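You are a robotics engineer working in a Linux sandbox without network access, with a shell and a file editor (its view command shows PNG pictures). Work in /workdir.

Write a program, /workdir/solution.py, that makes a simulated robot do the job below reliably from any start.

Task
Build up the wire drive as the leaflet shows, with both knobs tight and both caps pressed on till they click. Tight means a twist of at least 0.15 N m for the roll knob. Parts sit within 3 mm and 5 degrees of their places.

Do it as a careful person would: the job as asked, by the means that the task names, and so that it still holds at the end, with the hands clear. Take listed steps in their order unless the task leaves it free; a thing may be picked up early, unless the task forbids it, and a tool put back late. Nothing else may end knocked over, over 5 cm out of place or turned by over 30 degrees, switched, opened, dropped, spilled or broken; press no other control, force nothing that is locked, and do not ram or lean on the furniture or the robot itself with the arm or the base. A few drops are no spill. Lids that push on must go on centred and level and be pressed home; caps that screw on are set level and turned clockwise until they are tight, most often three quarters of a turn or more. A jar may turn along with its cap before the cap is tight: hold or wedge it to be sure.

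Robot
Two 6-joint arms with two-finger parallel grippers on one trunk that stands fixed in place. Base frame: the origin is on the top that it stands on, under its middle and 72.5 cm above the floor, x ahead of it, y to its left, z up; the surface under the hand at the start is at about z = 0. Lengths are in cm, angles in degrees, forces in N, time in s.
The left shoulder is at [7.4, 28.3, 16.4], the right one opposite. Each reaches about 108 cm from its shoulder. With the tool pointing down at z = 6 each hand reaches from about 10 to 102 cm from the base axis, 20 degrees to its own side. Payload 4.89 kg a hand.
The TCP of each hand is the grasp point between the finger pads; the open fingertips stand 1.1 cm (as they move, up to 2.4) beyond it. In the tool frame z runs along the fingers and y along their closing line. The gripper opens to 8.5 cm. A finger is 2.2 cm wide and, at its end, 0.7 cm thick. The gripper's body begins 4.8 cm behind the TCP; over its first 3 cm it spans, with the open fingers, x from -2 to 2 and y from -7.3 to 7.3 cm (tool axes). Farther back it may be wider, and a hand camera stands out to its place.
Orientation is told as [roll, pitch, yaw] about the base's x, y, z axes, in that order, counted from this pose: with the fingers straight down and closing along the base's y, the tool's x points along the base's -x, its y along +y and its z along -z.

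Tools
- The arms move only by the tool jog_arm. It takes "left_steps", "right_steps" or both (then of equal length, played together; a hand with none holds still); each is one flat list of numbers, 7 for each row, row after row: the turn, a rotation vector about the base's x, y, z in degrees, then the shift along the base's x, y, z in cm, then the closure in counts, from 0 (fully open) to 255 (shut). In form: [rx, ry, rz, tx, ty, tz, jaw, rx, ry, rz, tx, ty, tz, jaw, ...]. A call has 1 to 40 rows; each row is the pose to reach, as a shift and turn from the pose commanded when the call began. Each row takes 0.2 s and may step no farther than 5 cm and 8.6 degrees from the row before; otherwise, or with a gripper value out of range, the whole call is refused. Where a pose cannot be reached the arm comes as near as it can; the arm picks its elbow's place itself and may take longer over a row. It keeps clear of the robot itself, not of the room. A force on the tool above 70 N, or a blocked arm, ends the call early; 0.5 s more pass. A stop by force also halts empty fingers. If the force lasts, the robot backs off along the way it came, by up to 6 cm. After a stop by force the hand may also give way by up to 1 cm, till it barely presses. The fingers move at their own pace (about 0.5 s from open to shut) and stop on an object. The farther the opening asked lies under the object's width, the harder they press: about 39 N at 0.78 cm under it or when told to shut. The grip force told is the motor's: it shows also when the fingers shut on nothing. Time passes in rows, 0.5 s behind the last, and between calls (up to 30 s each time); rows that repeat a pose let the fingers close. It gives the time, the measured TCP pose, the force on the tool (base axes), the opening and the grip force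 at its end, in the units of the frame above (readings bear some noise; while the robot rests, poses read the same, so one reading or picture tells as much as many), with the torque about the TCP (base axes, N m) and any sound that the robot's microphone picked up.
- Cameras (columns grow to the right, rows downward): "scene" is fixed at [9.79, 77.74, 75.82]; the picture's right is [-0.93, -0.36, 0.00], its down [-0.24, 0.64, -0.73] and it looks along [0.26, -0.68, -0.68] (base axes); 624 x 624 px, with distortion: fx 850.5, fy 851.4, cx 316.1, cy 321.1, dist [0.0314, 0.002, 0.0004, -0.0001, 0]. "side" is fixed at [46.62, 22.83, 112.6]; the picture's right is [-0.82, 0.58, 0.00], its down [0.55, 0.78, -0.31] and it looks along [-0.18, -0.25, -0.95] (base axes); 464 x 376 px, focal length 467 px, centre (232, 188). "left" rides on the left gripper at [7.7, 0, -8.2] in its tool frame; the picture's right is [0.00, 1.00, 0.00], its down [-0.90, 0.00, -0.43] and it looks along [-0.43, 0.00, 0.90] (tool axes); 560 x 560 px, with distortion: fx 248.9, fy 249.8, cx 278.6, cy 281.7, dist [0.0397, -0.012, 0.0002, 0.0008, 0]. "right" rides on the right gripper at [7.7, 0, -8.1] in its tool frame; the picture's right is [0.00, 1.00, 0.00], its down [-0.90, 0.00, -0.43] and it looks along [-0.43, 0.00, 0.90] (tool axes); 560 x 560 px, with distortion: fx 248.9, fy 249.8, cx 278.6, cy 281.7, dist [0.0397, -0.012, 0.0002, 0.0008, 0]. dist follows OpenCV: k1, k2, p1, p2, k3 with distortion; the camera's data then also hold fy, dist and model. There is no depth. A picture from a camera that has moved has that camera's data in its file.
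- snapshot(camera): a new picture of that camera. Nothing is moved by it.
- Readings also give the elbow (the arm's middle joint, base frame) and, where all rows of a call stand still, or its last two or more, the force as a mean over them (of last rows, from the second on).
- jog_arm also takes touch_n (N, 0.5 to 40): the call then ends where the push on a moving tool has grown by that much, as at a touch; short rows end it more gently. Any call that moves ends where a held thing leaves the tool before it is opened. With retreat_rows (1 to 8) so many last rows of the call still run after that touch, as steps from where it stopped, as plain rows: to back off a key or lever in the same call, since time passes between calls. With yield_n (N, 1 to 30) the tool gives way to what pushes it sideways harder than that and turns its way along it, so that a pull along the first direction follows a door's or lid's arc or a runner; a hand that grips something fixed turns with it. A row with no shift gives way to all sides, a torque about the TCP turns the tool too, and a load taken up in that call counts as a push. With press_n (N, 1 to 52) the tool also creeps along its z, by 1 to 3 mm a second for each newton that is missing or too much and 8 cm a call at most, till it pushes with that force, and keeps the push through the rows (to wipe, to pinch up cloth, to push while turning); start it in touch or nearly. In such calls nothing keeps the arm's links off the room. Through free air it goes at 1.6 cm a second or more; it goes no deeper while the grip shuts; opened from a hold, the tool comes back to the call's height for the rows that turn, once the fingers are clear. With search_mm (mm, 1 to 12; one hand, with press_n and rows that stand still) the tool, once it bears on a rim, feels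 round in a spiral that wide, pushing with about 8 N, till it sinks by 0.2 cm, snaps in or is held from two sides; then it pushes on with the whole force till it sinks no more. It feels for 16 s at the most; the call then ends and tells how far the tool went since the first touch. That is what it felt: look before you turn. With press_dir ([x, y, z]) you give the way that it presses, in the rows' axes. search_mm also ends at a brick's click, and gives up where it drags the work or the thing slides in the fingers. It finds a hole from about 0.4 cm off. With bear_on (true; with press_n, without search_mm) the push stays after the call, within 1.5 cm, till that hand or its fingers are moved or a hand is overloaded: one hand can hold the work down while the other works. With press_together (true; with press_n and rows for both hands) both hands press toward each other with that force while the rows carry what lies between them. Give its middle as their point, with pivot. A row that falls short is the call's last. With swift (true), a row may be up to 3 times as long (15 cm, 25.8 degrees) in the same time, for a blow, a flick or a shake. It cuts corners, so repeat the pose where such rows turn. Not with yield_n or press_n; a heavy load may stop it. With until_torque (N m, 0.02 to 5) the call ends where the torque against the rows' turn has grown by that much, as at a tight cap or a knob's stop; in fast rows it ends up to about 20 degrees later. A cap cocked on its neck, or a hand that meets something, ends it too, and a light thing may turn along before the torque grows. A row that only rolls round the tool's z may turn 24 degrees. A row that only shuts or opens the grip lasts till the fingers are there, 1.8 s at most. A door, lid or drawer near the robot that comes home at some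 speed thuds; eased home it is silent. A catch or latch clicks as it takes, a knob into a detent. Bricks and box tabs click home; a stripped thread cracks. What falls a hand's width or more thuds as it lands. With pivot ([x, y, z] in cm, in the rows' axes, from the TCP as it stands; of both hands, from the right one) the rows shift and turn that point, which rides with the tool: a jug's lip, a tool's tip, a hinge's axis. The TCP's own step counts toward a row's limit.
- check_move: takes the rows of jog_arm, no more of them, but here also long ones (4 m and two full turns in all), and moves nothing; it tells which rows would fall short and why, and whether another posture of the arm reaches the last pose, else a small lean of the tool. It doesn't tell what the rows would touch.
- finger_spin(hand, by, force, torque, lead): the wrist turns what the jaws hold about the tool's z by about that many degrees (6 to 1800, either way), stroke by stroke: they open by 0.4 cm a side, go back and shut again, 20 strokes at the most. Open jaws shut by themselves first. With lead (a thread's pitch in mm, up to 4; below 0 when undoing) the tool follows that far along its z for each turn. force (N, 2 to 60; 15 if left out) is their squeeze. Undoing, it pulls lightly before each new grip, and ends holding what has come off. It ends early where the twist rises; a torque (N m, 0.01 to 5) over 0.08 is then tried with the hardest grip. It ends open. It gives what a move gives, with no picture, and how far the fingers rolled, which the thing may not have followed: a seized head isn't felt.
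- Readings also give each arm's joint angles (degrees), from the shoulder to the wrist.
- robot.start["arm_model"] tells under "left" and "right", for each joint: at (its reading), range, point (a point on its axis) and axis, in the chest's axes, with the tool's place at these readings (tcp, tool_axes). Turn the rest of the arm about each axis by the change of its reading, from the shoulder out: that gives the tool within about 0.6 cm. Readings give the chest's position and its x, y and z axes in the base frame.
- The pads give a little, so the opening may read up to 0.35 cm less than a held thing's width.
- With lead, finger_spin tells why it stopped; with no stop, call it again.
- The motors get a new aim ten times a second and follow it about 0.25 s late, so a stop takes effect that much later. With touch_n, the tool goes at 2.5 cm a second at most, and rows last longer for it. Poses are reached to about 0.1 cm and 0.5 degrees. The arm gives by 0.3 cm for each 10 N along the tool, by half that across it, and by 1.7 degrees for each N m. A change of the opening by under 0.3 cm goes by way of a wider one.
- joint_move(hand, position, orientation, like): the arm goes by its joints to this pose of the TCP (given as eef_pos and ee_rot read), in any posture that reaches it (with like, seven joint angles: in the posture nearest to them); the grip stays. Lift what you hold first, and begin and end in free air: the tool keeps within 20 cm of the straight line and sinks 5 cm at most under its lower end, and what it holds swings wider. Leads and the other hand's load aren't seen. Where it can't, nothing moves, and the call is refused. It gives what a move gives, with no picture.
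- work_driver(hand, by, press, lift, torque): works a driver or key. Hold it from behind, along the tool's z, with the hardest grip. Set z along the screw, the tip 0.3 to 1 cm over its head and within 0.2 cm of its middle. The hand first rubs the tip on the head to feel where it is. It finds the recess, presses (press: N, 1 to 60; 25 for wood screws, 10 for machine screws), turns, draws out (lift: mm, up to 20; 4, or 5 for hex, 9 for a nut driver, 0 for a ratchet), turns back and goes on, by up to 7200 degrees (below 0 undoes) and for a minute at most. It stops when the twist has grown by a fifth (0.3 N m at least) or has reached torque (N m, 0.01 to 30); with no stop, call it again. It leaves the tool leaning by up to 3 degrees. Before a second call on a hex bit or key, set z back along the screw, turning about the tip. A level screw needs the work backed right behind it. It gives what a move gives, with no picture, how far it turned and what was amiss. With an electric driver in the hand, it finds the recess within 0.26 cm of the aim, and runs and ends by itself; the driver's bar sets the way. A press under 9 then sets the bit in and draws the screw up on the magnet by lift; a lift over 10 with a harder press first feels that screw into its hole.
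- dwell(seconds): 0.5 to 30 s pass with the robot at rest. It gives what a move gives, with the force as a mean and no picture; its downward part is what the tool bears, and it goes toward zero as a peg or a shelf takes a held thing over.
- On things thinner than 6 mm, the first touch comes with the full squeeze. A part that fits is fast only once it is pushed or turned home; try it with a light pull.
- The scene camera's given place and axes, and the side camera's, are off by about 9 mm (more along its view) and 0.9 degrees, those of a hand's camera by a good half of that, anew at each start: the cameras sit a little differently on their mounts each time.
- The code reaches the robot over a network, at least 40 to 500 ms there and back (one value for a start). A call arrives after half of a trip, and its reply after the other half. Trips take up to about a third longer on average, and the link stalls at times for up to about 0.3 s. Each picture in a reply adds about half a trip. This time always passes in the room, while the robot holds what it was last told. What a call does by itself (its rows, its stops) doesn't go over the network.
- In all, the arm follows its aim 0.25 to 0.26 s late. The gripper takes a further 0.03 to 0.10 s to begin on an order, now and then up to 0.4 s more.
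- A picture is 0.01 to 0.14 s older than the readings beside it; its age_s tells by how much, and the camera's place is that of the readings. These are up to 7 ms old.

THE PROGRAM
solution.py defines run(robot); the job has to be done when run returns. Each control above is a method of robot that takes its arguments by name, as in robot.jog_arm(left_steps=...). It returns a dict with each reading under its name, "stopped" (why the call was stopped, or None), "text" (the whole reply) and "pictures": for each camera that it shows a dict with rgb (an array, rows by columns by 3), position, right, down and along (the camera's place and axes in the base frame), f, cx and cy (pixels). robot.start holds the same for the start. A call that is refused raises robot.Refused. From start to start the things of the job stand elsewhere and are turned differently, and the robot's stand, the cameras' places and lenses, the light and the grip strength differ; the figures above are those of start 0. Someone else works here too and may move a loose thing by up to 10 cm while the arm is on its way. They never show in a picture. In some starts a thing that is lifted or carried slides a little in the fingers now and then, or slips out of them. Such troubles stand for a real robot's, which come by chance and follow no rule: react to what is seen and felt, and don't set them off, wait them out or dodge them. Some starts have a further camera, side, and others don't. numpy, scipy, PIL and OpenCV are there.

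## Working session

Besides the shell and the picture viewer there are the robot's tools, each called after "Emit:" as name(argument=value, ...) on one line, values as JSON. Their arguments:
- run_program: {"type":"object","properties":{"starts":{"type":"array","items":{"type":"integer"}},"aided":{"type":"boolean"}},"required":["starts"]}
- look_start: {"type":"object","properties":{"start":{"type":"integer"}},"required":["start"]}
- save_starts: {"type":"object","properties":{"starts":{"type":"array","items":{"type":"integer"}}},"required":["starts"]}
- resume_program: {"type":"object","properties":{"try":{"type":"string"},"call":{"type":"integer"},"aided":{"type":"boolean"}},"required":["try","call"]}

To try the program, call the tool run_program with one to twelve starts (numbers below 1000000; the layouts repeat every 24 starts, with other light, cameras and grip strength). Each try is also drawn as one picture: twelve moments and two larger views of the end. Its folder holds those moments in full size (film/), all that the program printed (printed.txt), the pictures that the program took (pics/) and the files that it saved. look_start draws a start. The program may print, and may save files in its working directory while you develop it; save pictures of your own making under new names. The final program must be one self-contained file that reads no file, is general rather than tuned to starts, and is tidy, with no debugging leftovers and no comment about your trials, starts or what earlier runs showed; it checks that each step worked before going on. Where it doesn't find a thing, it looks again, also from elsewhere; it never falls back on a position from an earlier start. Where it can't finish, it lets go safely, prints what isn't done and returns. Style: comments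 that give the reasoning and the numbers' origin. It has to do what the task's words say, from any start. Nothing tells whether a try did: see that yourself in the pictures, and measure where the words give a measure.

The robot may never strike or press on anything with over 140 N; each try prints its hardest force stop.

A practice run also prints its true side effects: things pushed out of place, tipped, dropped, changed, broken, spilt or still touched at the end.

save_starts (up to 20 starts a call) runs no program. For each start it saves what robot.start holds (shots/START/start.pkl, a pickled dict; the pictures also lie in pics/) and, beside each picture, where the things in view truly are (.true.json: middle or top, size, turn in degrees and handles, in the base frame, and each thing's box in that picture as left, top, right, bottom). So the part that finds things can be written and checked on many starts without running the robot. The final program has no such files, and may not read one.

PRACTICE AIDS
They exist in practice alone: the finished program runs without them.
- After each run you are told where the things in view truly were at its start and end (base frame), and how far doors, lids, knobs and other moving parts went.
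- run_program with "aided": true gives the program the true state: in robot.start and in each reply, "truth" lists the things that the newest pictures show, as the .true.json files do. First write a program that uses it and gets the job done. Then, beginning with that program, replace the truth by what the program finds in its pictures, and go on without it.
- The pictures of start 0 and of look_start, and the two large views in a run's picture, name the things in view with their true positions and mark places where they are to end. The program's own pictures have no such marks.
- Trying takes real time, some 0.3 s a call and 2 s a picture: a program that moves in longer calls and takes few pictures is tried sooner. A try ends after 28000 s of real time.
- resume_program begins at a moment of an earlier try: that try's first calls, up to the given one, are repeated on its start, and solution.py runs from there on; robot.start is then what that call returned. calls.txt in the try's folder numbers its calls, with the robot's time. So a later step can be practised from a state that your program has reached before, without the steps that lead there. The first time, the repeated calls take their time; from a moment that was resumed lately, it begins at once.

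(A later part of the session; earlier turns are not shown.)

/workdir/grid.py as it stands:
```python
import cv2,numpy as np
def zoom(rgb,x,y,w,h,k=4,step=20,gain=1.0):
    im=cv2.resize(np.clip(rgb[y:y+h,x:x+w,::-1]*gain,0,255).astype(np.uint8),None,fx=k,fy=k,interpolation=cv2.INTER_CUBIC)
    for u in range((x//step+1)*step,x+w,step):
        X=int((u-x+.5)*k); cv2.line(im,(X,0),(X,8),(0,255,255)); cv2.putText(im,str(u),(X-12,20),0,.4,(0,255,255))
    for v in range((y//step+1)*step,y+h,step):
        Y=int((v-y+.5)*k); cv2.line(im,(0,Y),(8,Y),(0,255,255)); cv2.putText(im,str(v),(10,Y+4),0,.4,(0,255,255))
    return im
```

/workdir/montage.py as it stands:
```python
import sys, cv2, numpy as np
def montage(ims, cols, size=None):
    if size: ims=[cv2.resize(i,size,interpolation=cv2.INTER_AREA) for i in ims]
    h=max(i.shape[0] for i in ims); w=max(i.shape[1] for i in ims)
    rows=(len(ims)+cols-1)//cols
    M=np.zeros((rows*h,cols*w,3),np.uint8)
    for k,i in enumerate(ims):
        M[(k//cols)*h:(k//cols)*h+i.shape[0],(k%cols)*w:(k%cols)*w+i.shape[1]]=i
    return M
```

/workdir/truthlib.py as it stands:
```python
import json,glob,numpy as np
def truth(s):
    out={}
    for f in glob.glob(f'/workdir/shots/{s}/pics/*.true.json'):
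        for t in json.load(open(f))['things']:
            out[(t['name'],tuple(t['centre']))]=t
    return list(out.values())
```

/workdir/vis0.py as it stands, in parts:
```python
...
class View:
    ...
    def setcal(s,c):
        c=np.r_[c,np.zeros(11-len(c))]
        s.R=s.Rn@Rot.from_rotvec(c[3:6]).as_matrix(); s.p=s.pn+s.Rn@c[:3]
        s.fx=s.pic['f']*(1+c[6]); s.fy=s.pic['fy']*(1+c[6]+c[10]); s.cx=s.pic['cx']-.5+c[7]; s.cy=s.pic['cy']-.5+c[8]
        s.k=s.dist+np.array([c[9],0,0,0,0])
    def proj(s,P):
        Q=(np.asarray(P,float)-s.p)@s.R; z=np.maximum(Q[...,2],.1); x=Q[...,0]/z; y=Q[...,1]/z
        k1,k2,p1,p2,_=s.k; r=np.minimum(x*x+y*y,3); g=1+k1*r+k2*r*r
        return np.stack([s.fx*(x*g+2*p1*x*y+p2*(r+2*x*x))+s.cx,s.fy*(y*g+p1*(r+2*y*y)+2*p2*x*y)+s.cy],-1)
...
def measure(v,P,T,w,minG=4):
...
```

```bash
cd /workdir; sed -n 3,40p runs/005_start0/printed.txt | awk 'NR%4==2||NR%4==3' | cut -c1-260; python3 -c "
import cv2,pickle
from montage import *
from grid import *
L=pickle.load(open('runs/005_start0/log.pkl','rb'))
P=[l for l in L if l['tag']=='part']
print(P[17]['read']['text'][-500:])
ims=[cv2.resize(l['pic']['rgb'][220:350,210:340,::-1][::-1,::-1] if k//3!=1 else cv2.resize(l['pic']['rgb'][190:370,190:370,::-1][::-1,::-1],(130,130)),None,fx=2.5,fy=2.5,interpolation=cv2.INTER_CUBIC) for k,l in enumerate(P[:18])]
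cv2.imwrite('v/a.png',montage(ims,6))
cv2.imwrite('v/b.png',montage([l['pic']['rgb'][::-1,::-1,::-1] for l in L if l['tag']!='part'],3))
"
```

```text
right [ 38.  -38.    0.5] [38.01, -37.97, 1.08] [0.0, 0.0, 0.0] F [-0.9, 0.0, 0.3] gap 8.52 0.1 stopped in row 23 (right hand): the force on the tool changed by as much as was asked; the commanded pose now lies on the row's line, as far along as the tool got 1
right [ 38.01 -37.97   1.08] [38.01, -37.98, 1.08] [0.0, 0.0, 0.0] F [-0.6, 0.4, -1.0] gap 8.52 0.1 None 13.8
right [ 38.  -38.    0.5] [37.98, -38.07, 1.55] [0.0, 0.0, 0.0] F [-0.9, -0.1, 1.1] gap 7.21 0.2 stopped in row 18 (right hand): the force on the tool changed by as much as was asked; the commanded pose now lies on the row's line, as far along as the tool got 
right [ 37.98 -38.07   1.55] [37.98, -38.07, 1.55] [0.0, 0.0, 0.0] F [-0.9, 0.1, 0.4] gap 7.21 0.4 None 22.4
right [ 38.  -38.    0.5] [38.01, -38.01, 1.93] [0.0, 0.0, 0.0] F [-0.2, 0.6, -0.3] gap 5.78 0.2 stopped in row 15 (right hand): the force on the tool changed by as much as was asked; the commanded pose now lies on the row's line, as far along as the tool got 
right [ 38.01 -38.01   1.93] [38.01, -38.01, 1.93] [0.0, 0.0, 0.0] F [-0.2, 0.0, 0.4] gap 5.78 0.1 None 30.1
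right [ 38.  -38.    0.5] [37.95, -37.96, 2.19] [0.0, 0.0, 0.0] F [0.8, -0.5, 0.1] gap 4.52 0.1 stopped in row 13 (right hand): the force on the tool changed by as much as was asked; the commanded pose now lies on the row's line, as far along as the tool got 3
right [ 37.95 -37.96   2.19] [37.95, -37.96, 2.19] [0.0, 0.0, 0.0] F [-0.1, -0.3, 0.6] gap 4.52 0.1 None 38.1
right [ 38.  -38.    0.5] [38.13, -37.97, 2.29] [0.0, 0.0, 0.0] F [0.1, 0.3, 0.9] gap 3.54 0.1 stopped in row 9 (right hand): the force on the tool changed by as much as was asked; the commanded pose now lies on the row's line, as far along as the tool got 43.
right [ 38.13 -37.97   2.29] [38.13, -37.97, 2.3] [0.0, 0.0, 0.0] F [-0.7, -0.9, 0.7] gap 3.54 0.0 None 44.8
right [ 38.  -38.    0.5] [37.99, -38.09, 2.38] [0.0, 0.0, 0.0] F [0.0, -1.0, -0.7] gap 2.52 0.0 stopped in row 10 (right hand): the force on the tool changed by as much as was asked; the commanded pose now lies on the row's line, as far along as the tool got 
right [ 37.99 -38.09   2.38] [38.0, -38.1, 2.38] [0.0, 0.0, 0.0] F [0.1, -0.1, 0.2] gap 2.52 0.1 None 52.1
right [ 38.  -38.    0.5] [37.92, -37.96, 2.41] [0.0, 0.0, 0.0] F [0.2, -0.1, -0.2] gap 1.79 0.1 stopped in row 10 (right hand): the force on the tool changed by as much as was asked; the commanded pose now lies on the row's line, as far along as the tool got 
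right [ 37.92 -37.96   2.41] [37.92, -37.96, 2.41] [0.0, 0.0, 0.0] F [-0.8, -0.1, -0.5] gap 1.79 0.0 None 58.9
right [ 38.  -38.    0.5] [38.03, -38.01, 2.45] [0.0, 0.0, 0.0] F [-0.3, -0.8, 1.0] gap 1.1 0.0 stopped in row 10 (right hand): the force on the tool changed by as much as was asked; the commanded pose now lies on the row's line, as far along as the tool got 6
right [ 38.03 -38.01   2.45] [38.03, -38.02, 2.45] [0.0, 0.0, 0.0] F [0.0, 0.3, 0.2] gap 1.1 0.1 None 66.2
right [ 38.  -38.    0.5] [38.02, -37.93, 2.4] [0.0, 0.0, 0.0] F [-0.2, -0.6, 0.7] gap 0.0 29.4 stopped in row 11 (right hand): the force on the tool changed by as much as was asked; the commanded pose now lies on the row's line, as far along as the tool got 7
right [ 38.02 -37.93   2.4 ] [38.02, -37.93, 2.4] [0.0, 0.0, 0.0] F [-1.0, 0.1, -0.2] gap 0.0 29.6 None 73.1
right [ 38. -38.  14.] [38.13, -38.04, 13.96] [0.1, -0.1, 0.0] F [-0.2, 0.5, -0.1] gap 8.51 0.1 None 77.1
f_pos: [35.05, -30.2, 30.01]
right_ee_rot: [0.6, 0.0, -5.1]
right_force: [-0.4, 0.0, -0.6]
right_wrist_torque: [0.0, 0.01, -0.03]
right_finger_gap: 8.51
right_finger_force: 0.1
right_joint angles: [-3.7, -29.6, 0.0, 118.3, 88.8, 89.4, 1.5]
right_elbow: [-14.86, -39.97, 53.45]
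left joints allow a turn about the tool's z of: [0.0, 0.0]
chest position: [0.01, 0.01, 16.39]
chest axes: [[1.0, 0.0, 0.0], [0.0, 1.0, 0.0], [0.0, 0.0, 1.0]]
hardest press of base, trunk or arm so far: 73 N
stops so far: 1
```

View /workdir/v/a.png

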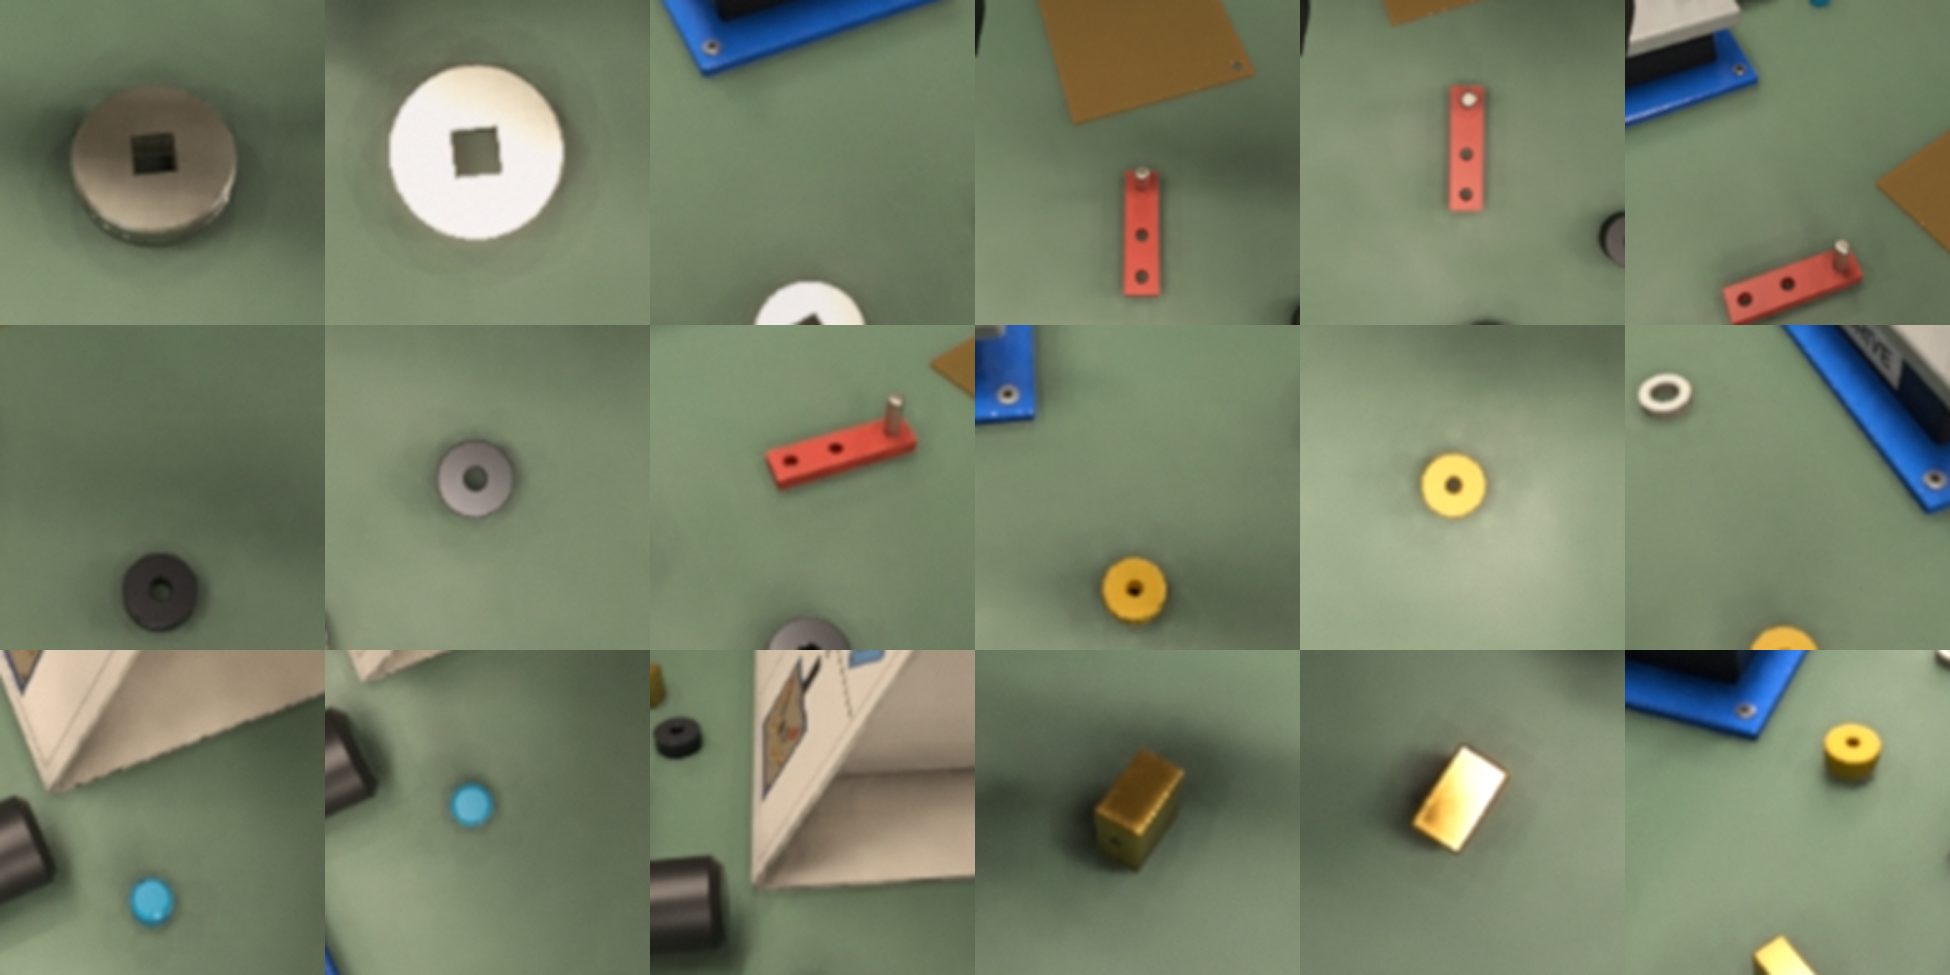

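View /workdir/v/b.png

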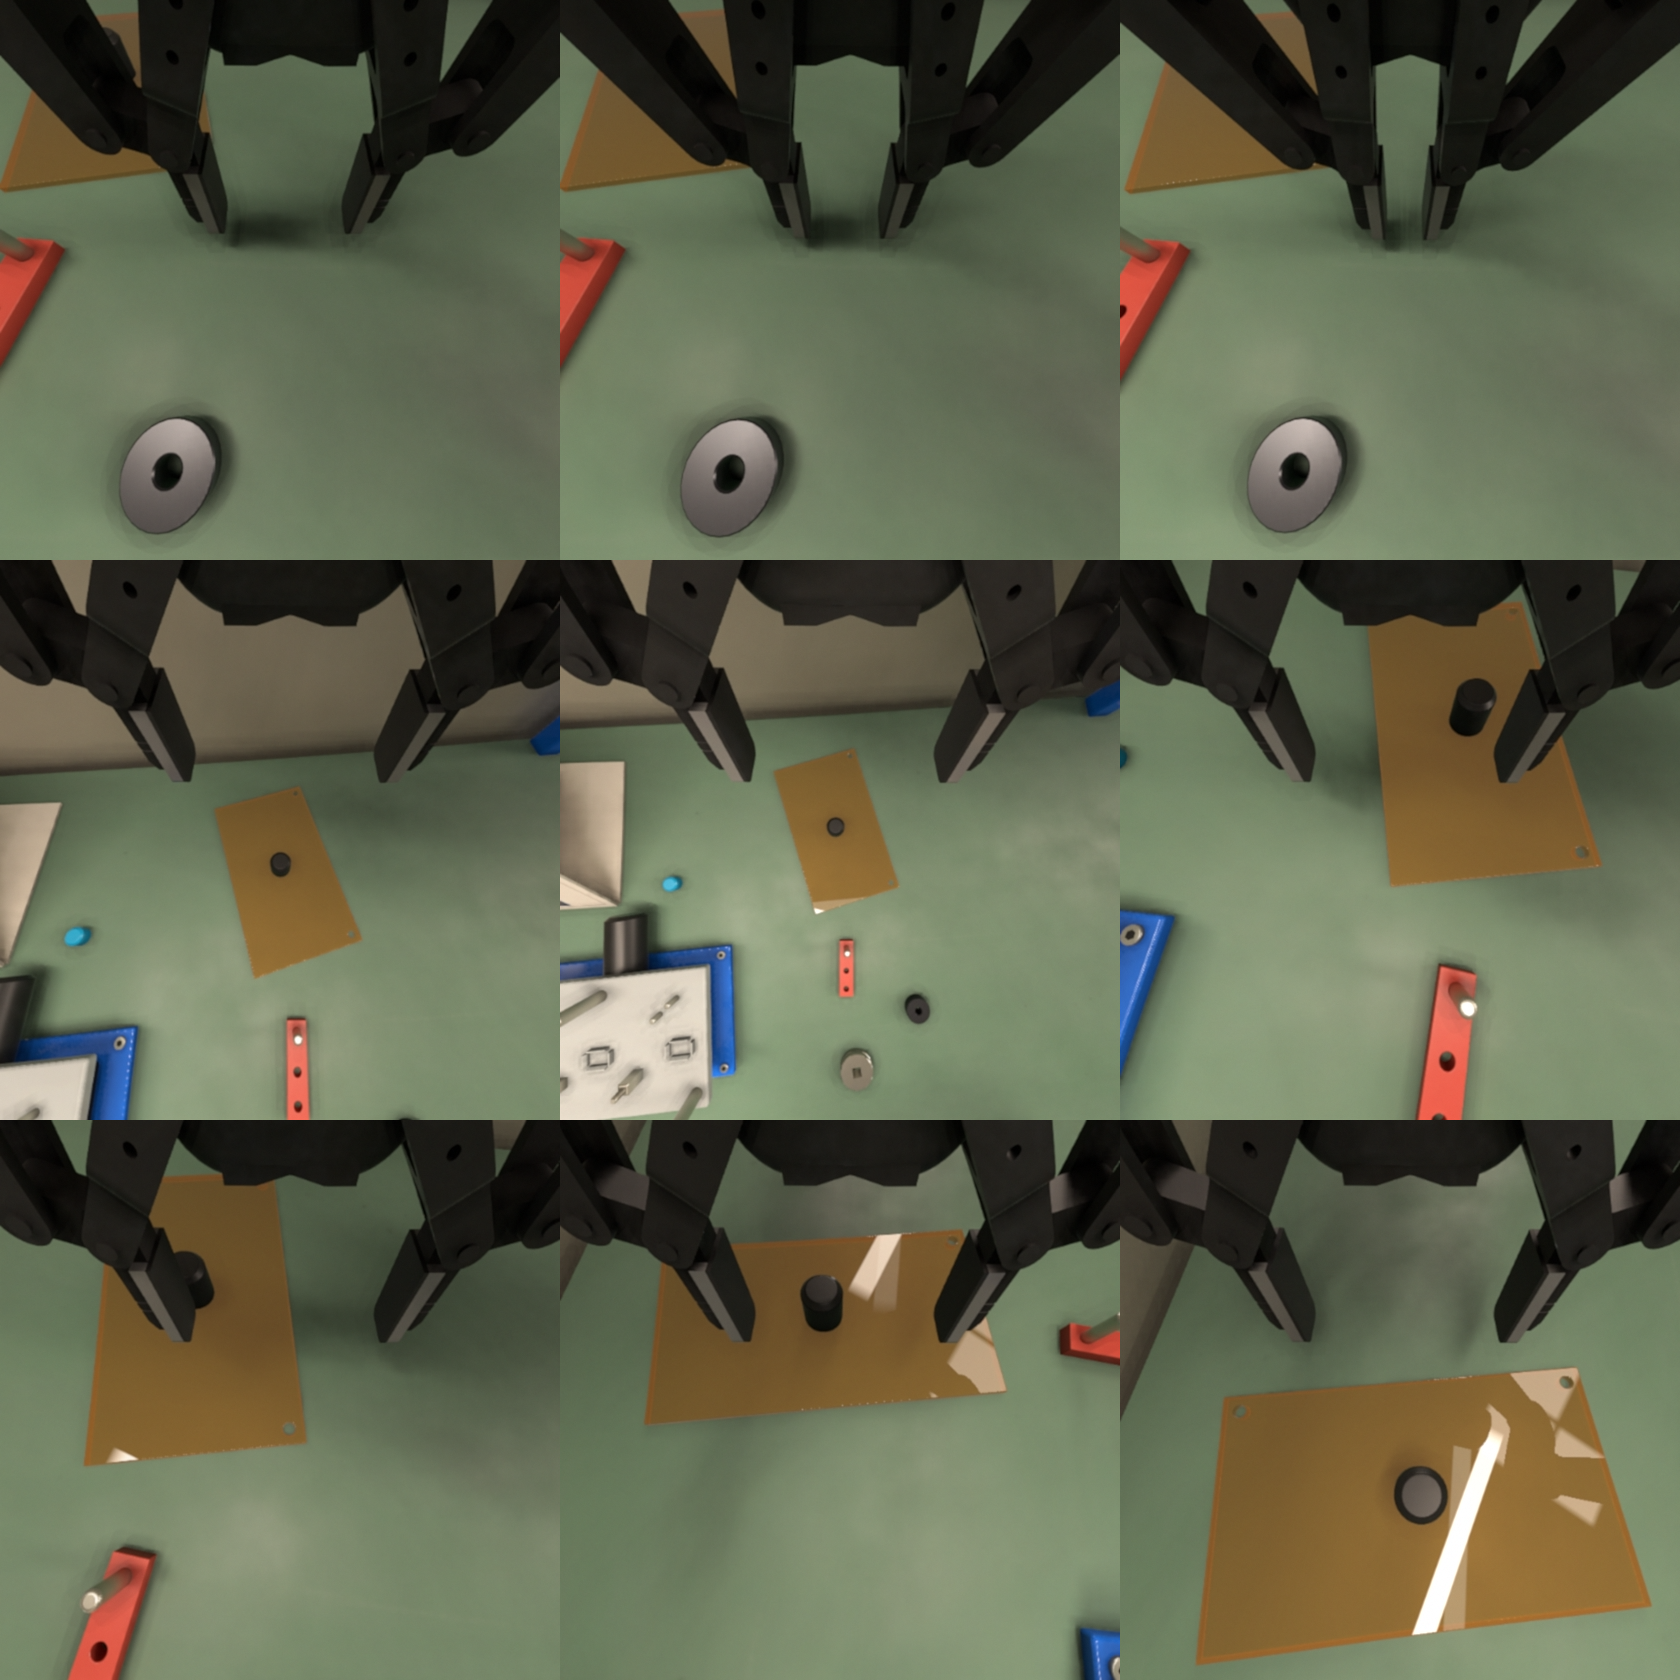

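```bash
cd /workdir; sed -n 40,62p runs/005_start0/printed.txt | cut -c1-330; sed -n 4p runs/005_start0/printed.txt | cut -c90-; python3 -c "
import pickle
L=pickle.load(open('runs/005_start0/log.pkl','rb'))
for l in L[3:8]: print(l['read']['right_joint angles'],l['read']['text'][-160:].replace('\n',' | '))
print(L[20]['truth'][:1] , L[20]['read'].keys())
"
```

```text
right [ 38. -38.  14.] [38.13, -38.04, 13.96] [0.1, -0.1, 0.0] F [-0.2, 0.5, -0.1] gap 8.51 0.1 None 77.1
right [ 23.15 -25.9   16.  ] [23.3, -26.01, 16.22] [0.1, -0.2, 0.0] F [0.9, 1.2, -0.1] gap 8.51 0.2 None 79.4
right [ 23.15 -25.9    6.3 ] [23.04, -26.02, 6.51] [0.1, -0.1, 0.0] F [1.6, 1.0, 0.1] gap 8.51 0.0 None 81.3
right [ 23.15 -25.9   14.  ] [23.11, -26.04, 14.1] [0.1, -0.2, 0.0] F [-0.8, -0.1, 0.0] gap 8.51 0.1 None 83.2
right [ 25.28 -25.9   16.  ] [25.3, -26.04, 16.17] [0.0, 24.8, 0.1] F [-0.5, 1.0, -0.8] gap 8.51 0.0 None 84.9
right [ 25.28 -25.9    4.28] [25.16, -26.07, 4.43] [0.0, 24.8, 0.0] F [0.3, -0.8, -0.1] gap 8.51 0.0 None 86.8
right [ 25.28 -25.9   14.  ] [25.22, -26.02, 14.19] [0.0, 24.7, 0.0] F [0.5, -0.4, 0.2] gap 8.51 0.0 None 89.0
right [ 22.07 -25.45  16.  ] [22.31, -25.49, 15.79] [1.5, -12.5, 64.6] F [-0.7, -0.5, 0.1] gap 8.51 0.1 None 92.1
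right [ 22.07 -25.45   5.68] [22.32, -25.49, 15.79] [1.6, -12.4, 64.6] F [0.4, -0.3, -0.9] gap 8.51 0.1 None 93.1
right [ 22.07 -25.45  14.  ] [22.24, -25.52, 24.15] [1.5, -12.4, 64.6] F [-0.5, -0.3, 0.3] gap 8.51 0.0 None 95.0
right [ 34.95 -25.6   16.  ] [35.14, -25.62, 26.14] [0.2, 2.4, -5.1] F [-0.5, 0.5, -0.9] gap 8.51 0.0 None 98.1
right [ 34.95 -25.6    6.3 ] [35.22, -25.82, 16.34] [0.2, 2.4, -5.1] F [-0.1, -0.3, -0.4] gap 8.51 0.0 None 100.0
right [ 34.95 -25.6   14.  ] [35.29, -25.6, 24.25] [0.3, 2.4, -5.1] F [-0.6, -0.8, 0.1] gap 8.51 0.0 None 101.9
right [ 37.08 -25.6   16.  ] [37.43, -25.6, 26.16] [-1.9, 27.4, -5.6] F [0.0, 0.1, 0.1] gap 8.51 0.1 None 103.7
right [ 37.08 -25.6    4.28] [37.33, -25.53, 14.63] [-1.9, 27.4, -5.7] F [0.8, -0.5, 0.3] gap 8.51 0.0 None 105.6
right [ 37.08 -25.6   14.  ] [37.47, -25.64, 24.24] [-1.9, 27.3, -5.7] F [0.3, -0.1, -0.5] gap 8.51 0.2 None 107.7
right [ 33.87 -25.15  16.  ] [34.17, -25.09, 26.2] [1.6, -12.2, 64.6] F [0.4, -0.2, 0.1] gap 8.51 0.1 None 111.0
right [ 33.87 -25.15   5.68] [34.28, -25.2, 15.92] [1.6, -12.2, 64.6] F [-1.1, 0.8, -0.1] gap 8.51 0.0 None 112.9
right [ 33.87 -25.15  14.  ] [34.13, -25.18, 24.3] [1.6, -12.2, 64.6] F [0.1, -0.8, -0.3] gap 8.51 0.1 None 114.8
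right [ 29.15 -34.3   16.  ] [29.41, -34.31, 26.24] [0.3, 2.7, -5.2] F [-0.7, 0.4, -0.2] gap 8.51 0.0 None 118.0
right [ 29.15 -34.3    6.3 ] [29.45, -34.29, 16.55] [0.3, 2.7, -5.1] F [0.1, -1.0, 0.1] gap 8.51 0.1 None 119.9
right [ 29.15 -34.3   14.  ] [29.57, -34.19, 24.41] [0.3, 2.7, -5.1] F [0.3, -0.8, -0.4] gap 8.51 0.1 None 121.8
right [ 31.28 -34.3   16.  ] [31.63, -34.31, 26.35] [-1.9, 27.3, -5.7] F [0.4, 0.2, 0.1] gap 8.51 0.1 None 123.6
52 0.1 stopped in row 23 (right hand): the force on the tool changed by as much as was asked; the commanded pose now lies on the row's line, as far along as the tool got 12.5
[8.1, -34.9, 0.0, 156.6, 121.8, 89.9, 8.1] t joints allow a turn about the tool's z of: [160.0, -180.0] | chest position: [0.01, 0.01, 16.39] | chest axes: [[1.0, 0.0, 0.0], [0.0, 1.0, 0.0], [0.0, 0.0, 1.0]]
[4.8, -8.3, 0.0, 143.6, 110.6, 88.0, 4.3] t joints allow a turn about the tool's z of: [170.0, -180.0] | chest position: [0.01, 0.01, 16.39] | chest axes: [[1.0, 0.0, 0.0], [0.0, 1.0, 0.0], [0.0, 0.0, 1.0]]
[-7.8, -58.4, 0.0, 147.9, 91.7, 77.7, -72.3] right joints allow a turn about the tool's z of: [50.0, 0.0] | chest position: [0.01, 0.01, 16.39] | chest axes: [[1.0, 0.0, 0.0], [0.0, 1.0, 0.0], [0.0, 0.0, 1.0]]
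[4.8, -20.1, 0.0, 133.2, 110.8, 89.4, 9.9] t joints allow a turn about the tool's z of: [160.0, -180.0] | chest position: [0.01, 0.01, 16.39] | chest axes: [[1.0, 0.0, 0.0], [0.0, 1.0, 0.0], [0.0, 0.0, 1.0]]
[3.7, -0.2, 0.0, 117.9, 90.3, 87.6, 8.3] t joints allow a turn about the tool's z of: [160.0, -180.0] | chest position: [0.01, 0.01, 16.39] | chest axes: [[1.0, 0.0, 0.0], [0.0, 1.0, 0.0], [0.0, 0.0, 1.0]]
[{'name': 'wire guide', 'centre': [35.4, 25.8, 1.2], 'size': [2.0, 1.2, 2.4], 'yaw': -77.0, 'tilt': 0, 'foot_top_z': [0.0, 2.4]}] dict_keys(['stopped', 'text', 'time', 'left_eef_pos', 'left_ee_rot', 'left_force', 'left_mean force', 'left_wrist_torque', 'left_finger_gap', 'left_finger_force', 'left_joint angles', 'left_elbow', 'right_eef_pos', 'right_ee_rot', 'right_force', 'right_mean force', 'right_wrist_torque', 'right_finger_gap', 'right_finger_force', 'right_joint angles', 'right_elbow', "right joints allow a turn about the tool's z of", 'chest position', 'chest axes', 'hardest press of base, trunk or arm so far', 'stops so far'])
```

```bash
cd /workdir; python3 -c "
import pickle
L=pickle.load(open('runs/005_start0/log.pkl','rb'))
for l in L[8:26]: r=l['read'];h=l['hand'];print(h,r['time'],r[h+'_eef_pos'],r[h+'_ee_rot'],r[h+'_joint angles'],r.get('hardest press of base, trunk or arm so far'),r.get('stops so far'))
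"; grep -v None runs/005_start0/printed.txt | grep -v 'as much as was asked' | cut -c1-400
```

```text
right 112.9 [34.28, -25.2, 15.92] [1.6, -12.2, 64.6] [-3.3, -28.7, 0.0, 140.6, 115.1, 78.1, -67.7] None None
right 119.9 [29.45, -34.29, 16.55] [0.3, 2.7, -5.1] [-14.6, -38.3, 0.0, 140.9, 99.9, 90.1, -9.4] None None
right 125.5 [31.44, -34.39, 14.45] [-1.9, 27.3, -5.7] [-9.7, -12.6, 0.0, 128.9, 89.2, 93.8, -3.6] None None
right 132.9 [28.39, -33.94, 15.75] [1.5, -12.4, 64.6] [-31.2, -50.7, 0.0, 145.7, 92.1, 77.9, -96.3] None None
right 140.1 [15.97, -14.81, 16.72] [0.3, 2.6, -5.2] [40.3, -30.3, 0.0, 138.0, 106.1, 87.9, 45.5] None None
right 145.7 [18.23, -14.73, 14.67] [-1.9, 27.3, -5.7] [27.0, -15.5, 0.0, 131.3, 91.4, 77.3, 29.5] None None
right 153.1 [15.06, -14.2, 15.87] [1.7, -12.4, 64.7] [37.9, -40.4, 0.0, 146.8, 116.7, 82.9, -26.4] None None
right 160.1 [46.91, -3.64, 18.26] [0.4, 2.7, 65.1] [29.9, 12.8, 0.0, 99.7, 110.0, 91.2, -35.1] None None
right 165.2 [47.84, -0.64, 17.38] [-2.0, 27.2, 64.5] [37.2, 29.4, 0.0, 76.1, 81.8, 103.9, -24.8] None None
right 171.4 [46.81, -6.67, 17.97] [2.6, -22.3, 84.6] [16.4, 3.8, 0.0, 116.1, 126.0, 68.3, -67.5] None None
right 177.2 [51.15, -25.94, 21.01] [0.3, 2.5, -5.2] [3.0, 0.1, 0.0, 109.7, 107.4, 89.3, 8.1] None None
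right 179.9 [52.03, -26.03, 24.57] [-1.4, 19.9, -5.5] [2.5, 9.6, 0.0, 91.6, 81.2, 88.7, 7.5] 73 N 1
right 182.7 [46.13, -22.16, 5.07] [-0.4, 10.1, 6.5] [8.9, 12.2, 0.0, 121.9, 124.0, 90.0, 2.3] 73 N 1
right 185.0 [48.28, -31.93, 5.17] [-0.4, 10.1, 6.5] [-3.3, 10.8, 0.0, 123.7, 124.5, 92.1, -9.7] 73 N 1
right 189.1 [50.5, -23.13, 4.98] [-0.6, 10.0, -83.4] [1.7, 12.4, 0.0, 125.0, 135.9, 80.1, 84.9] 73 N 1
right 191.5 [53.68, -33.22, 4.95] [-0.6, 10.0, -83.3] [-10.5, 13.3, 0.0, 123.2, 132.9, 80.6, 72.4] 73 N 1
left 202.2 [18.85, 22.37, 6.52] [0.0, 0.0, 0.0] [22.0, -34.3, 0.0, 156.3, 122.0, 90.0, 22.0] 73 N 1
left 207.7 [20.74, 22.22, 4.17] [0.1, 24.9, -0.1] [13.7, -10.4, 0.0, 145.9, 111.2, 84.5, 12.3] 73 N 1
right [ 54.12 -25.8   14.48] [52.03, -26.03, 24.57] [-1.4, 19.9, -5.5] F [-0.5, -0.4, -0.4] gap 8.51 0.0 stopped in row 5 (right hand): the arm was blocked (hand on something outside); the commanded pose is now the measured one 179.9
```

```bash
cd /workdir; cat > vis1.py <<'E'
import numpy as np, cv2, pickle
from scipy.spatial.transform import Rotation as Rot
from vis0 import View as V0, measure, tri
R0=np.diag([-1.,1,-1])
MR=np.array([[0,-.902,-.4316],[1,0,0],[0,-.4316,.902]]); u,_,vt=np.linalg.svd(MR); MR=u@vt
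MP=np.array([7.7,0,-8.2])
def mkview(l,cal=None):
    v=V0(l['pic']); h=l['hand']; r=l['read']
    v.Rt=Rot.from_euler('xyz',r[h+'_ee_rot'],degrees=True).as_matrix()@R0; v.tcp=np.array(r[h+'_eef_pos'])
    v.Rn=v.Rt@MR; v.pn=v.tcp+v.Rt@MP; v.hand=h; v.gap=r[h+'_finger_gap']; v.setcal(np.zeros(6) if cal is None else cal); return v
def Rz(a): c,s=np.cos(a),np.sin(a); return np.array([[c,-s,0],[s,c,0],[0,0,1]])
UP=np.array([0,0,1.])
def prim(p,eye):
    """-> P,T,visible,kind. round: (x,y,r,z0,z1,fillet)  box:(x,y,hx,hy,z0,z1,fillet)"""
    k=p[0]; out=[]
    if k in('cyl','ring','side'):
        _,x,y,r,z0,z1,f=p; c=np.array([x,y,0.]); n=p[-1] if False else 32
        e=eye-c; d=np.hypot(*e[:2]); a0=np.arctan2(e[1],e[0]); a=a0+np.arange(n)*2*np.pi/n
        N=np.c_[np.cos(a),np.sin(a),0*a]; T=np.c_[-N[:,1],N[:,0],0*a]
        front=(N@e)>r
        if k=='ring': return c+r*N+UP*z1,T,np.ones(n,bool)
        for z,s,vis in((z1,1,~front|(k=='cyl')),(z0,-1,front&(k=='cyl'))):
            P=c+(r-f)*N+UP*(z-s*f); w=np.cross(T,eye-P); w/=np.linalg.norm(w,axis=1)[:,None]
            sil=(~front if s>0 else front); w*=np.sign((w*(N+UP*s)).sum(1))[:,None]
            out.append((P+f*np.where(sil[:,None],w,(N+UP*s)*.707),T,vis&(sil|(f<.01))&(k=='cyl')))
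        b=np.arccos(min(r/d,1)); z=z0+(z1-z0)*np.linspace(.2,.75,8)
        for s in(1,-1):
            out.append((c+r*np.array([np.cos(a0+s*b),np.sin(a0+s*b),0])+z[:,None]*UP,np.tile(UP,(8,1)),np.full(8,(d-r)/(eye[2]-z1)*(z1-z0)>.3)))
    else:
        _,x,y,hx,hy,z0,z1,f=p; c=np.array([x,y,0.]); h=np.array([hx,hy,0]); Ns=np.array([[1,0,0],[0,1,0],[-1,0,0],[0,-1,0.]])
        fr=[(eye-c-N*h)@N>0 for N in Ns]
        for i,N in enumerate(Ns):
            T=Ns[(i+1)%4]; L=abs(T@h); n=int(8+3*round(L)); t=np.linspace(-1,1,n)[:,None]*(L-.2); M=c+N*h+t*T
            if k=='sq': out.append((M+UP*z1,np.tile(T,(n,1)),np.ones(n,bool))); continue
            for z,s,vis in((z1,1,not fr[i]),(z0,-1,fr[i])):
                P=M-f*N+UP*(z-s*f); w=np.cross(T,eye-P); w/=np.linalg.norm(w,axis=1)[:,None]; w*=np.sign(w@(N+UP*s))[:,None]
                out.append((P+f*w,np.tile(T,(n,1)),np.full(n,vis)))
            z=z0+(z1-z0)*np.linspace(.25,.75,6); P=c+(N+T)*(h-f); w=np.cross(UP,eye-P); w/=np.linalg.norm(w); w*=np.sign(w@(N+T))
            out.append((P+f*w+z[:,None]*UP,np.tile(UP,(6,1)),np.full(6,fr[i]!=fr[(i+1)%4] and np.hypot(*(eye-P)[:2])/(eye[2]-z1)*(z1-z0)>.5)))
    return tuple(np.concatenate(a) for a in zip(*out))
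def hidden(P,eye,solids,skip=-1,m=.0):
    t=np.r_[np.linspace(.15,1.5,10),np.linspace(1.8,9,19)]; d=eye-P; d/=np.linalg.norm(d,axis=1)[:,None]; Q=P[:,None]+t[None,:,None]*d[:,None]; H=np.zeros(len(P),bool)
    for i,p in enumerate(solids):
        if i==skip or p[0] in('ring','sq'): continue
        if p[0] in('cyl','side'): ins=(np.hypot(Q[...,0]-p[1],Q[...,1]-p[2])<p[3]+m)&(Q[...,2]>p[4])&(Q[...,2]<p[5])
        else: ins=(abs(Q[...,0]-p[1])<p[3]+m)&(abs(Q[...,1]-p[2])<p[4]+m)&(Q[...,2]>p[5])&(Q[...,2]<p[6])
        H|=ins.any(1)
    return H
def edges(shape,eye,vis=True):
    o=[prim(p,eye) for p in shape]
    P=np.concatenate([a[0] for a in o]); T=np.concatenate([a[1] for a in o])
    if not vis: return P
    return P,T,np.concatenate([a[2]&~hidden(a[0],eye,shape,i,.15) for i,a in enumerate(o)]),np.concatenate([[i]*len(a[0]) for i,a in enumerate(o)])
E
cat > ba4.py <<'E'
from vis1 import *
import sys
from truthlib import truth
from montage import *
np.set_printoptions(suppress=True,linewidth=200,precision=3)
L=[l for r in('004','005') for l in pickle.load(open(f'runs/{r}_start0/log.pkl','rb')) if l['tag'] in('plate','part','guard')]
V=[mkview(l) for l in L]
mask={k:cv2.dilate((np.percentile([v.im.max(2) for v in V if v.hand==k],85,axis=0)<60).astype(np.uint8),np.ones((21,21))) for k in ('left','right')}
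X=dict(a=6.65,b=10.45,zt=5.9,zb=4.85,f=.06,Ba=7.7,Bb=11.1,Bz=.7,Bx=0.,px=-5.45,py=9.4,pr=.55,pz=10.85,bx=4.75,sx=-2.85,sy=3.7,sh=.45,sz=8.1,ax=2.3,ay=5.75,ar=.24,cx=3.6,cy=7.4,
  sp_r=1.3,sp_h=.7,dr_r=2.,dr_h=.5,pr_r=1.5,pr_h=.4,kn_r=1.2,kn_h=.3,cp_r=.9,g_a=1.,g_b=.6,a_a=3.4,a_b=.9,a_z=.8,a_h1=2.5,a_h2=.4,a_hr=.35,a_ax=-2.6,a_ar=.35,G_a=10.3,G_b=6.,G_z=.3,G_x=9.4,G_y=-5.1,G_hr=.4,G_kx=0.,G_ky=0.,G_kr=1.)
def shape(n,X):
    g=X.get
    if n=='plate':
        S=[('box',0,0,g('a'),g('b'),g('zb'),g('zt'),g('f')),('box',g('Bx'),0,g('Ba'),g('Bb'),0,g('Bz'),.05),('side',g('bx'),0,g('pr'),g('zt'),g('pz'),0)]
        for s in(1,-1): S+=[('side',g('px'),s*g('py'),g('pr'),g('zt'),g('pz'),0),('box',g('sx'),s*g('sy'),g('sh'),g('sh'),g('zt'),g('sz'),.03),('side',g('ax'),s*g('ay'),g('ar'),g('zt'),7.3,0),('side',g('cx'),s*g('cy'),g('ar'),g('zt'),7.9,0)]
        return S
    if n=='roll spacer': return [('cyl',0,0,g('sp_r'),0,.8,.03),('ring',0,0,g('sp_h'),0,.8,0)]
    if n=='drive roll': return [('cyl',0,0,g('dr_r'),0,1.2,.03),('sq',0,0,g('dr_h'),g('dr_h'),0,1.2,0)]
    if n=='pressure roll': return [('cyl',0,0,g('pr_r'),0,1.2,.03),('ring',0,0,g('pr_h'),0,1.2,0)]
    if n=='roll knob': return [('cyl',0,0,g('kn_r'),0,1.6,.03),('ring',0,0,g('kn_h'),0,1.6,0)]
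    if n=='axle cap': return [('cyl',0,0,g('cp_r'),0,1.4,.2)]
    if n=='wire guide': return [('box',0,0,g('g_a'),g('g_b'),0,2.4,.05)]
    if n=='pressure arm': return [('box',0,0,g('a_a'),g('a_b'),0,g('a_z'),.03),('ring',g('a_h1'),0,g('a_hr'),0,g('a_z'),0),('ring',g('a_h2'),0,g('a_hr'),0,g('a_z'),0),('cyl',g('a_ax'),0,g('a_ar'),g('a_z'),3.,.1)]
    if n=='drive guard': return [('box',0,0,g('G_a'),g('G_b'),0,g('G_z'),.02),('cyl',g('G_kx'),g('G_ky'),g('G_kr'),g('G_z'),2.8,.15)]+[('ring',s*g('G_x'),g('G_y'),g('G_hr'),0,g('G_z'),0) for s in(1,-1)]
TH=truth(0); names=['plate']+[t['name'] for t in TH]
poses=np.array([[30.85,0,0]]+[[*t['centre'][:2],np.radians(t['yaw'])] for t in TH]); P0=poses.copy()
cal={'right':np.r_[.2,-.2,.1,0,0,0,np.zeros(5)],'left':np.r_[.3,-.2,.1,0,0,0,np.zeros(5)]}
import os
if os.path.exists('ba4.pkl'): X0,poses,cal=pickle.load(open('ba4.pkl','rb')); X.update(X0)
keys=list(X); NC=int(sys.argv[1]); nk=len(keys)
def uv(v,j,X,pose,sel):
    R=Rz(pose[2]); t=np.r_[pose[:2],0]; return v.proj(edges(shape(names[j],X),R.T@(v.p-t),False)[sel]@R.T+t)
dep={n:[k for k in keys if shape(n,X)!=shape(n,{**X,k:X[k]+1})] for n in set(names)}
for w in eval(sys.argv[2]):
    A=[];B=[];info=[]
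    for vi,v in enumerate(V):
        c=cal[v.hand]; v.setcal(c); co=nk+3*len(names)+(11 if v.hand=='left' else 0)
        for j,n in enumerate(names):
            R=Rz(poses[j,2]); t=np.r_[poses[j,:2],0]
            if np.linalg.norm(v.p-t)>(42 if j==0 or 'guard' in n else 32) or (t-v.p)@v.R[:,2]<5: continue
            P,T,ok,idx=edges(shape(n,X),R.T@(v.p-t)); P=P@R.T+t; T=T@R.T
            if j: R1=Rz(poses[0,2]); t1=np.r_[poses[0,:2],0]; ok&=~hidden((P-t1)@R1,R1.T@(v.p-t1),shape('plate',X),m=.4)
            q,nn,o2=measure(v,P,T,w); ok&=o2; u=np.clip(np.nan_to_num(q).astype(int),0,559); ok&=mask[v.hand][u[:,1],u[:,0]]==0
            if ok.sum()<12: continue
            q,nn=q[ok],nn[ok]; f=lambda X=X,p=poses[j]:((uv(v,j,X,p,ok)-q)*nn).sum(1)
            r=f(); J=np.zeros((len(r),nk+3*len(names)+22))
            for k in dep[n]: J[:,keys.index(k)]=(f(X={**X,k:X[k]+1e-4})-r)/1e-4
            for k in range(3): J[:,nk+3*j+k]=(f(p=poses[j]+np.eye(3)[k]*1e-4)-r)/1e-4
            for k in range(NC): v.setcal(c+np.eye(11)[k]*1e-5); J[:,co+k]=(((v.proj(P[ok])-q)*nn).sum(1)-r)/1e-5
            v.setcal(c); A.append(J);B.append(r); info.append((vi,j,q,idx[ok]))
    Bs=B; A=np.vstack(A);B=np.concatenate(B); x=np.zeros(A.shape[1]); lam=np.r_[np.full(nk,20.),np.tile([1,1,100],len(names)),np.full(22,1e-3)]
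    for it in range(6):
        W=1/(1+((B+A@x)/(w/7))**2); x=-np.linalg.solve((A.T*W)@A+np.diag(lam),(A.T*W)@B)
    X={k:X[k]+x[i] for i,k in enumerate(keys)}; poses+=x[nk:nk+3*len(names)].reshape(-1,3); cal['right']+=x[-22:-11]; cal['left']+=x[-11:]
    print(w,len(B),np.median(abs(B+A@x)))
print({k:round(float(v),3) for k,v in X.items()}); print(cal); d=poses-P0; print(poses[0]); 
for n,e in zip(names,d): print(n,e[:2],np.degrees(e[2]).round(1),end='; ')
print(d[1:,:2].mean(0),d[1:,:2].std(0))
pickle.dump((X,poses,cal),open('ba4.pkl','wb'))
ims=[]
for vi in (0,4,14,36):
    im=cv2.resize(V[vi].rgb[:400,:,::-1],None,fx=1.7,fy=1.7,interpolation=cv2.INTER_CUBIC)
    for (k,j,q,idx),r in zip(info,Bs):
        if k==vi:
            for p,e in zip(q,r): cv2.circle(im,tuple(((p+.5)*1.7).astype(int)),1,(0,255,0) if abs(e)<.5 else (0,0,255),-1)
    ims.append(im)
cv2.imwrite('v/a.png',montage(ims,2))
E
rm -f ba4.pkl; time python3 ba4.py 6 '(5,4,3,2,2)'; python3 ba4.py 11 '(2,2,2,1.5)'
```

```text
Traceback (most recent call last):
  File "/workdir/ba4.py", line 47, in <module>
    for k in dep[n]: J[:,keys.index(k)]=(f(X={**X,k:X[k]+1e-4})-r)/1e-4
                                         ~^^^^^^^^^^^^^^^^^^^^^
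  File "/workdir/ba4.py", line 45, in <lambda>
    q,nn=q[ok],nn[ok]; f=lambda X=X,p=poses[j]:((uv(v,j,X,p,ok)-q)*nn).sum(1)
                                                 ~~^^^^^^^^^^^^
  File "/workdir/ba4.py", line 32, in uv
    R=Rz(pose[2]); t=np.r_[pose[:2],0]; return v.proj(edges(shape(names[j],X),R.T@(v.p-t),False)[sel]@R.T+t)
                                                      ~~~~~~~~~~~~~~~~~~~~~~~~~~~~~~~~~~~~~~~~~~^^^^^
IndexError: boolean index did not match indexed array along axis 0; size of axis is 124 but size of corresponding boolean axis is 112

real	0m2.075s
user	0m1.507s
sys	0m0.548s
Traceback (most recent call last):
  File "/workdir/ba4.py", line 47, in <module>
    for k in dep[n]: J[:,keys.index(k)]=(f(X={**X,k:X[k]+1e-4})-r)/1e-4
                                         ~^^^^^^^^^^^^^^^^^^^^^
  File "/workdir/ba4.py", line 45, in <lambda>
    q,nn=q[ok],nn[ok]; f=lambda X=X,p=poses[j]:((uv(v,j,X,p,ok)-q)*nn).sum(1)
                                                 ~~^^^^^^^^^^^^
  File "/workdir/ba4.py", line 32, in uv
    R=Rz(pose[2]); t=np.r_[pose[:2],0]; return v.proj(edges(shape(names[j],X),R.T@(v.p-t),False)[sel]@R.T+t)
                                                      ~~~~~~~~~~~~~~~~~~~~~~~~~~~~~~~~~~~~~~~~~~^^^^^
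IndexError: boolean index did not match indexed array along axis 0; size of axis is 124 but size of corresponding boolean axis is 112
```

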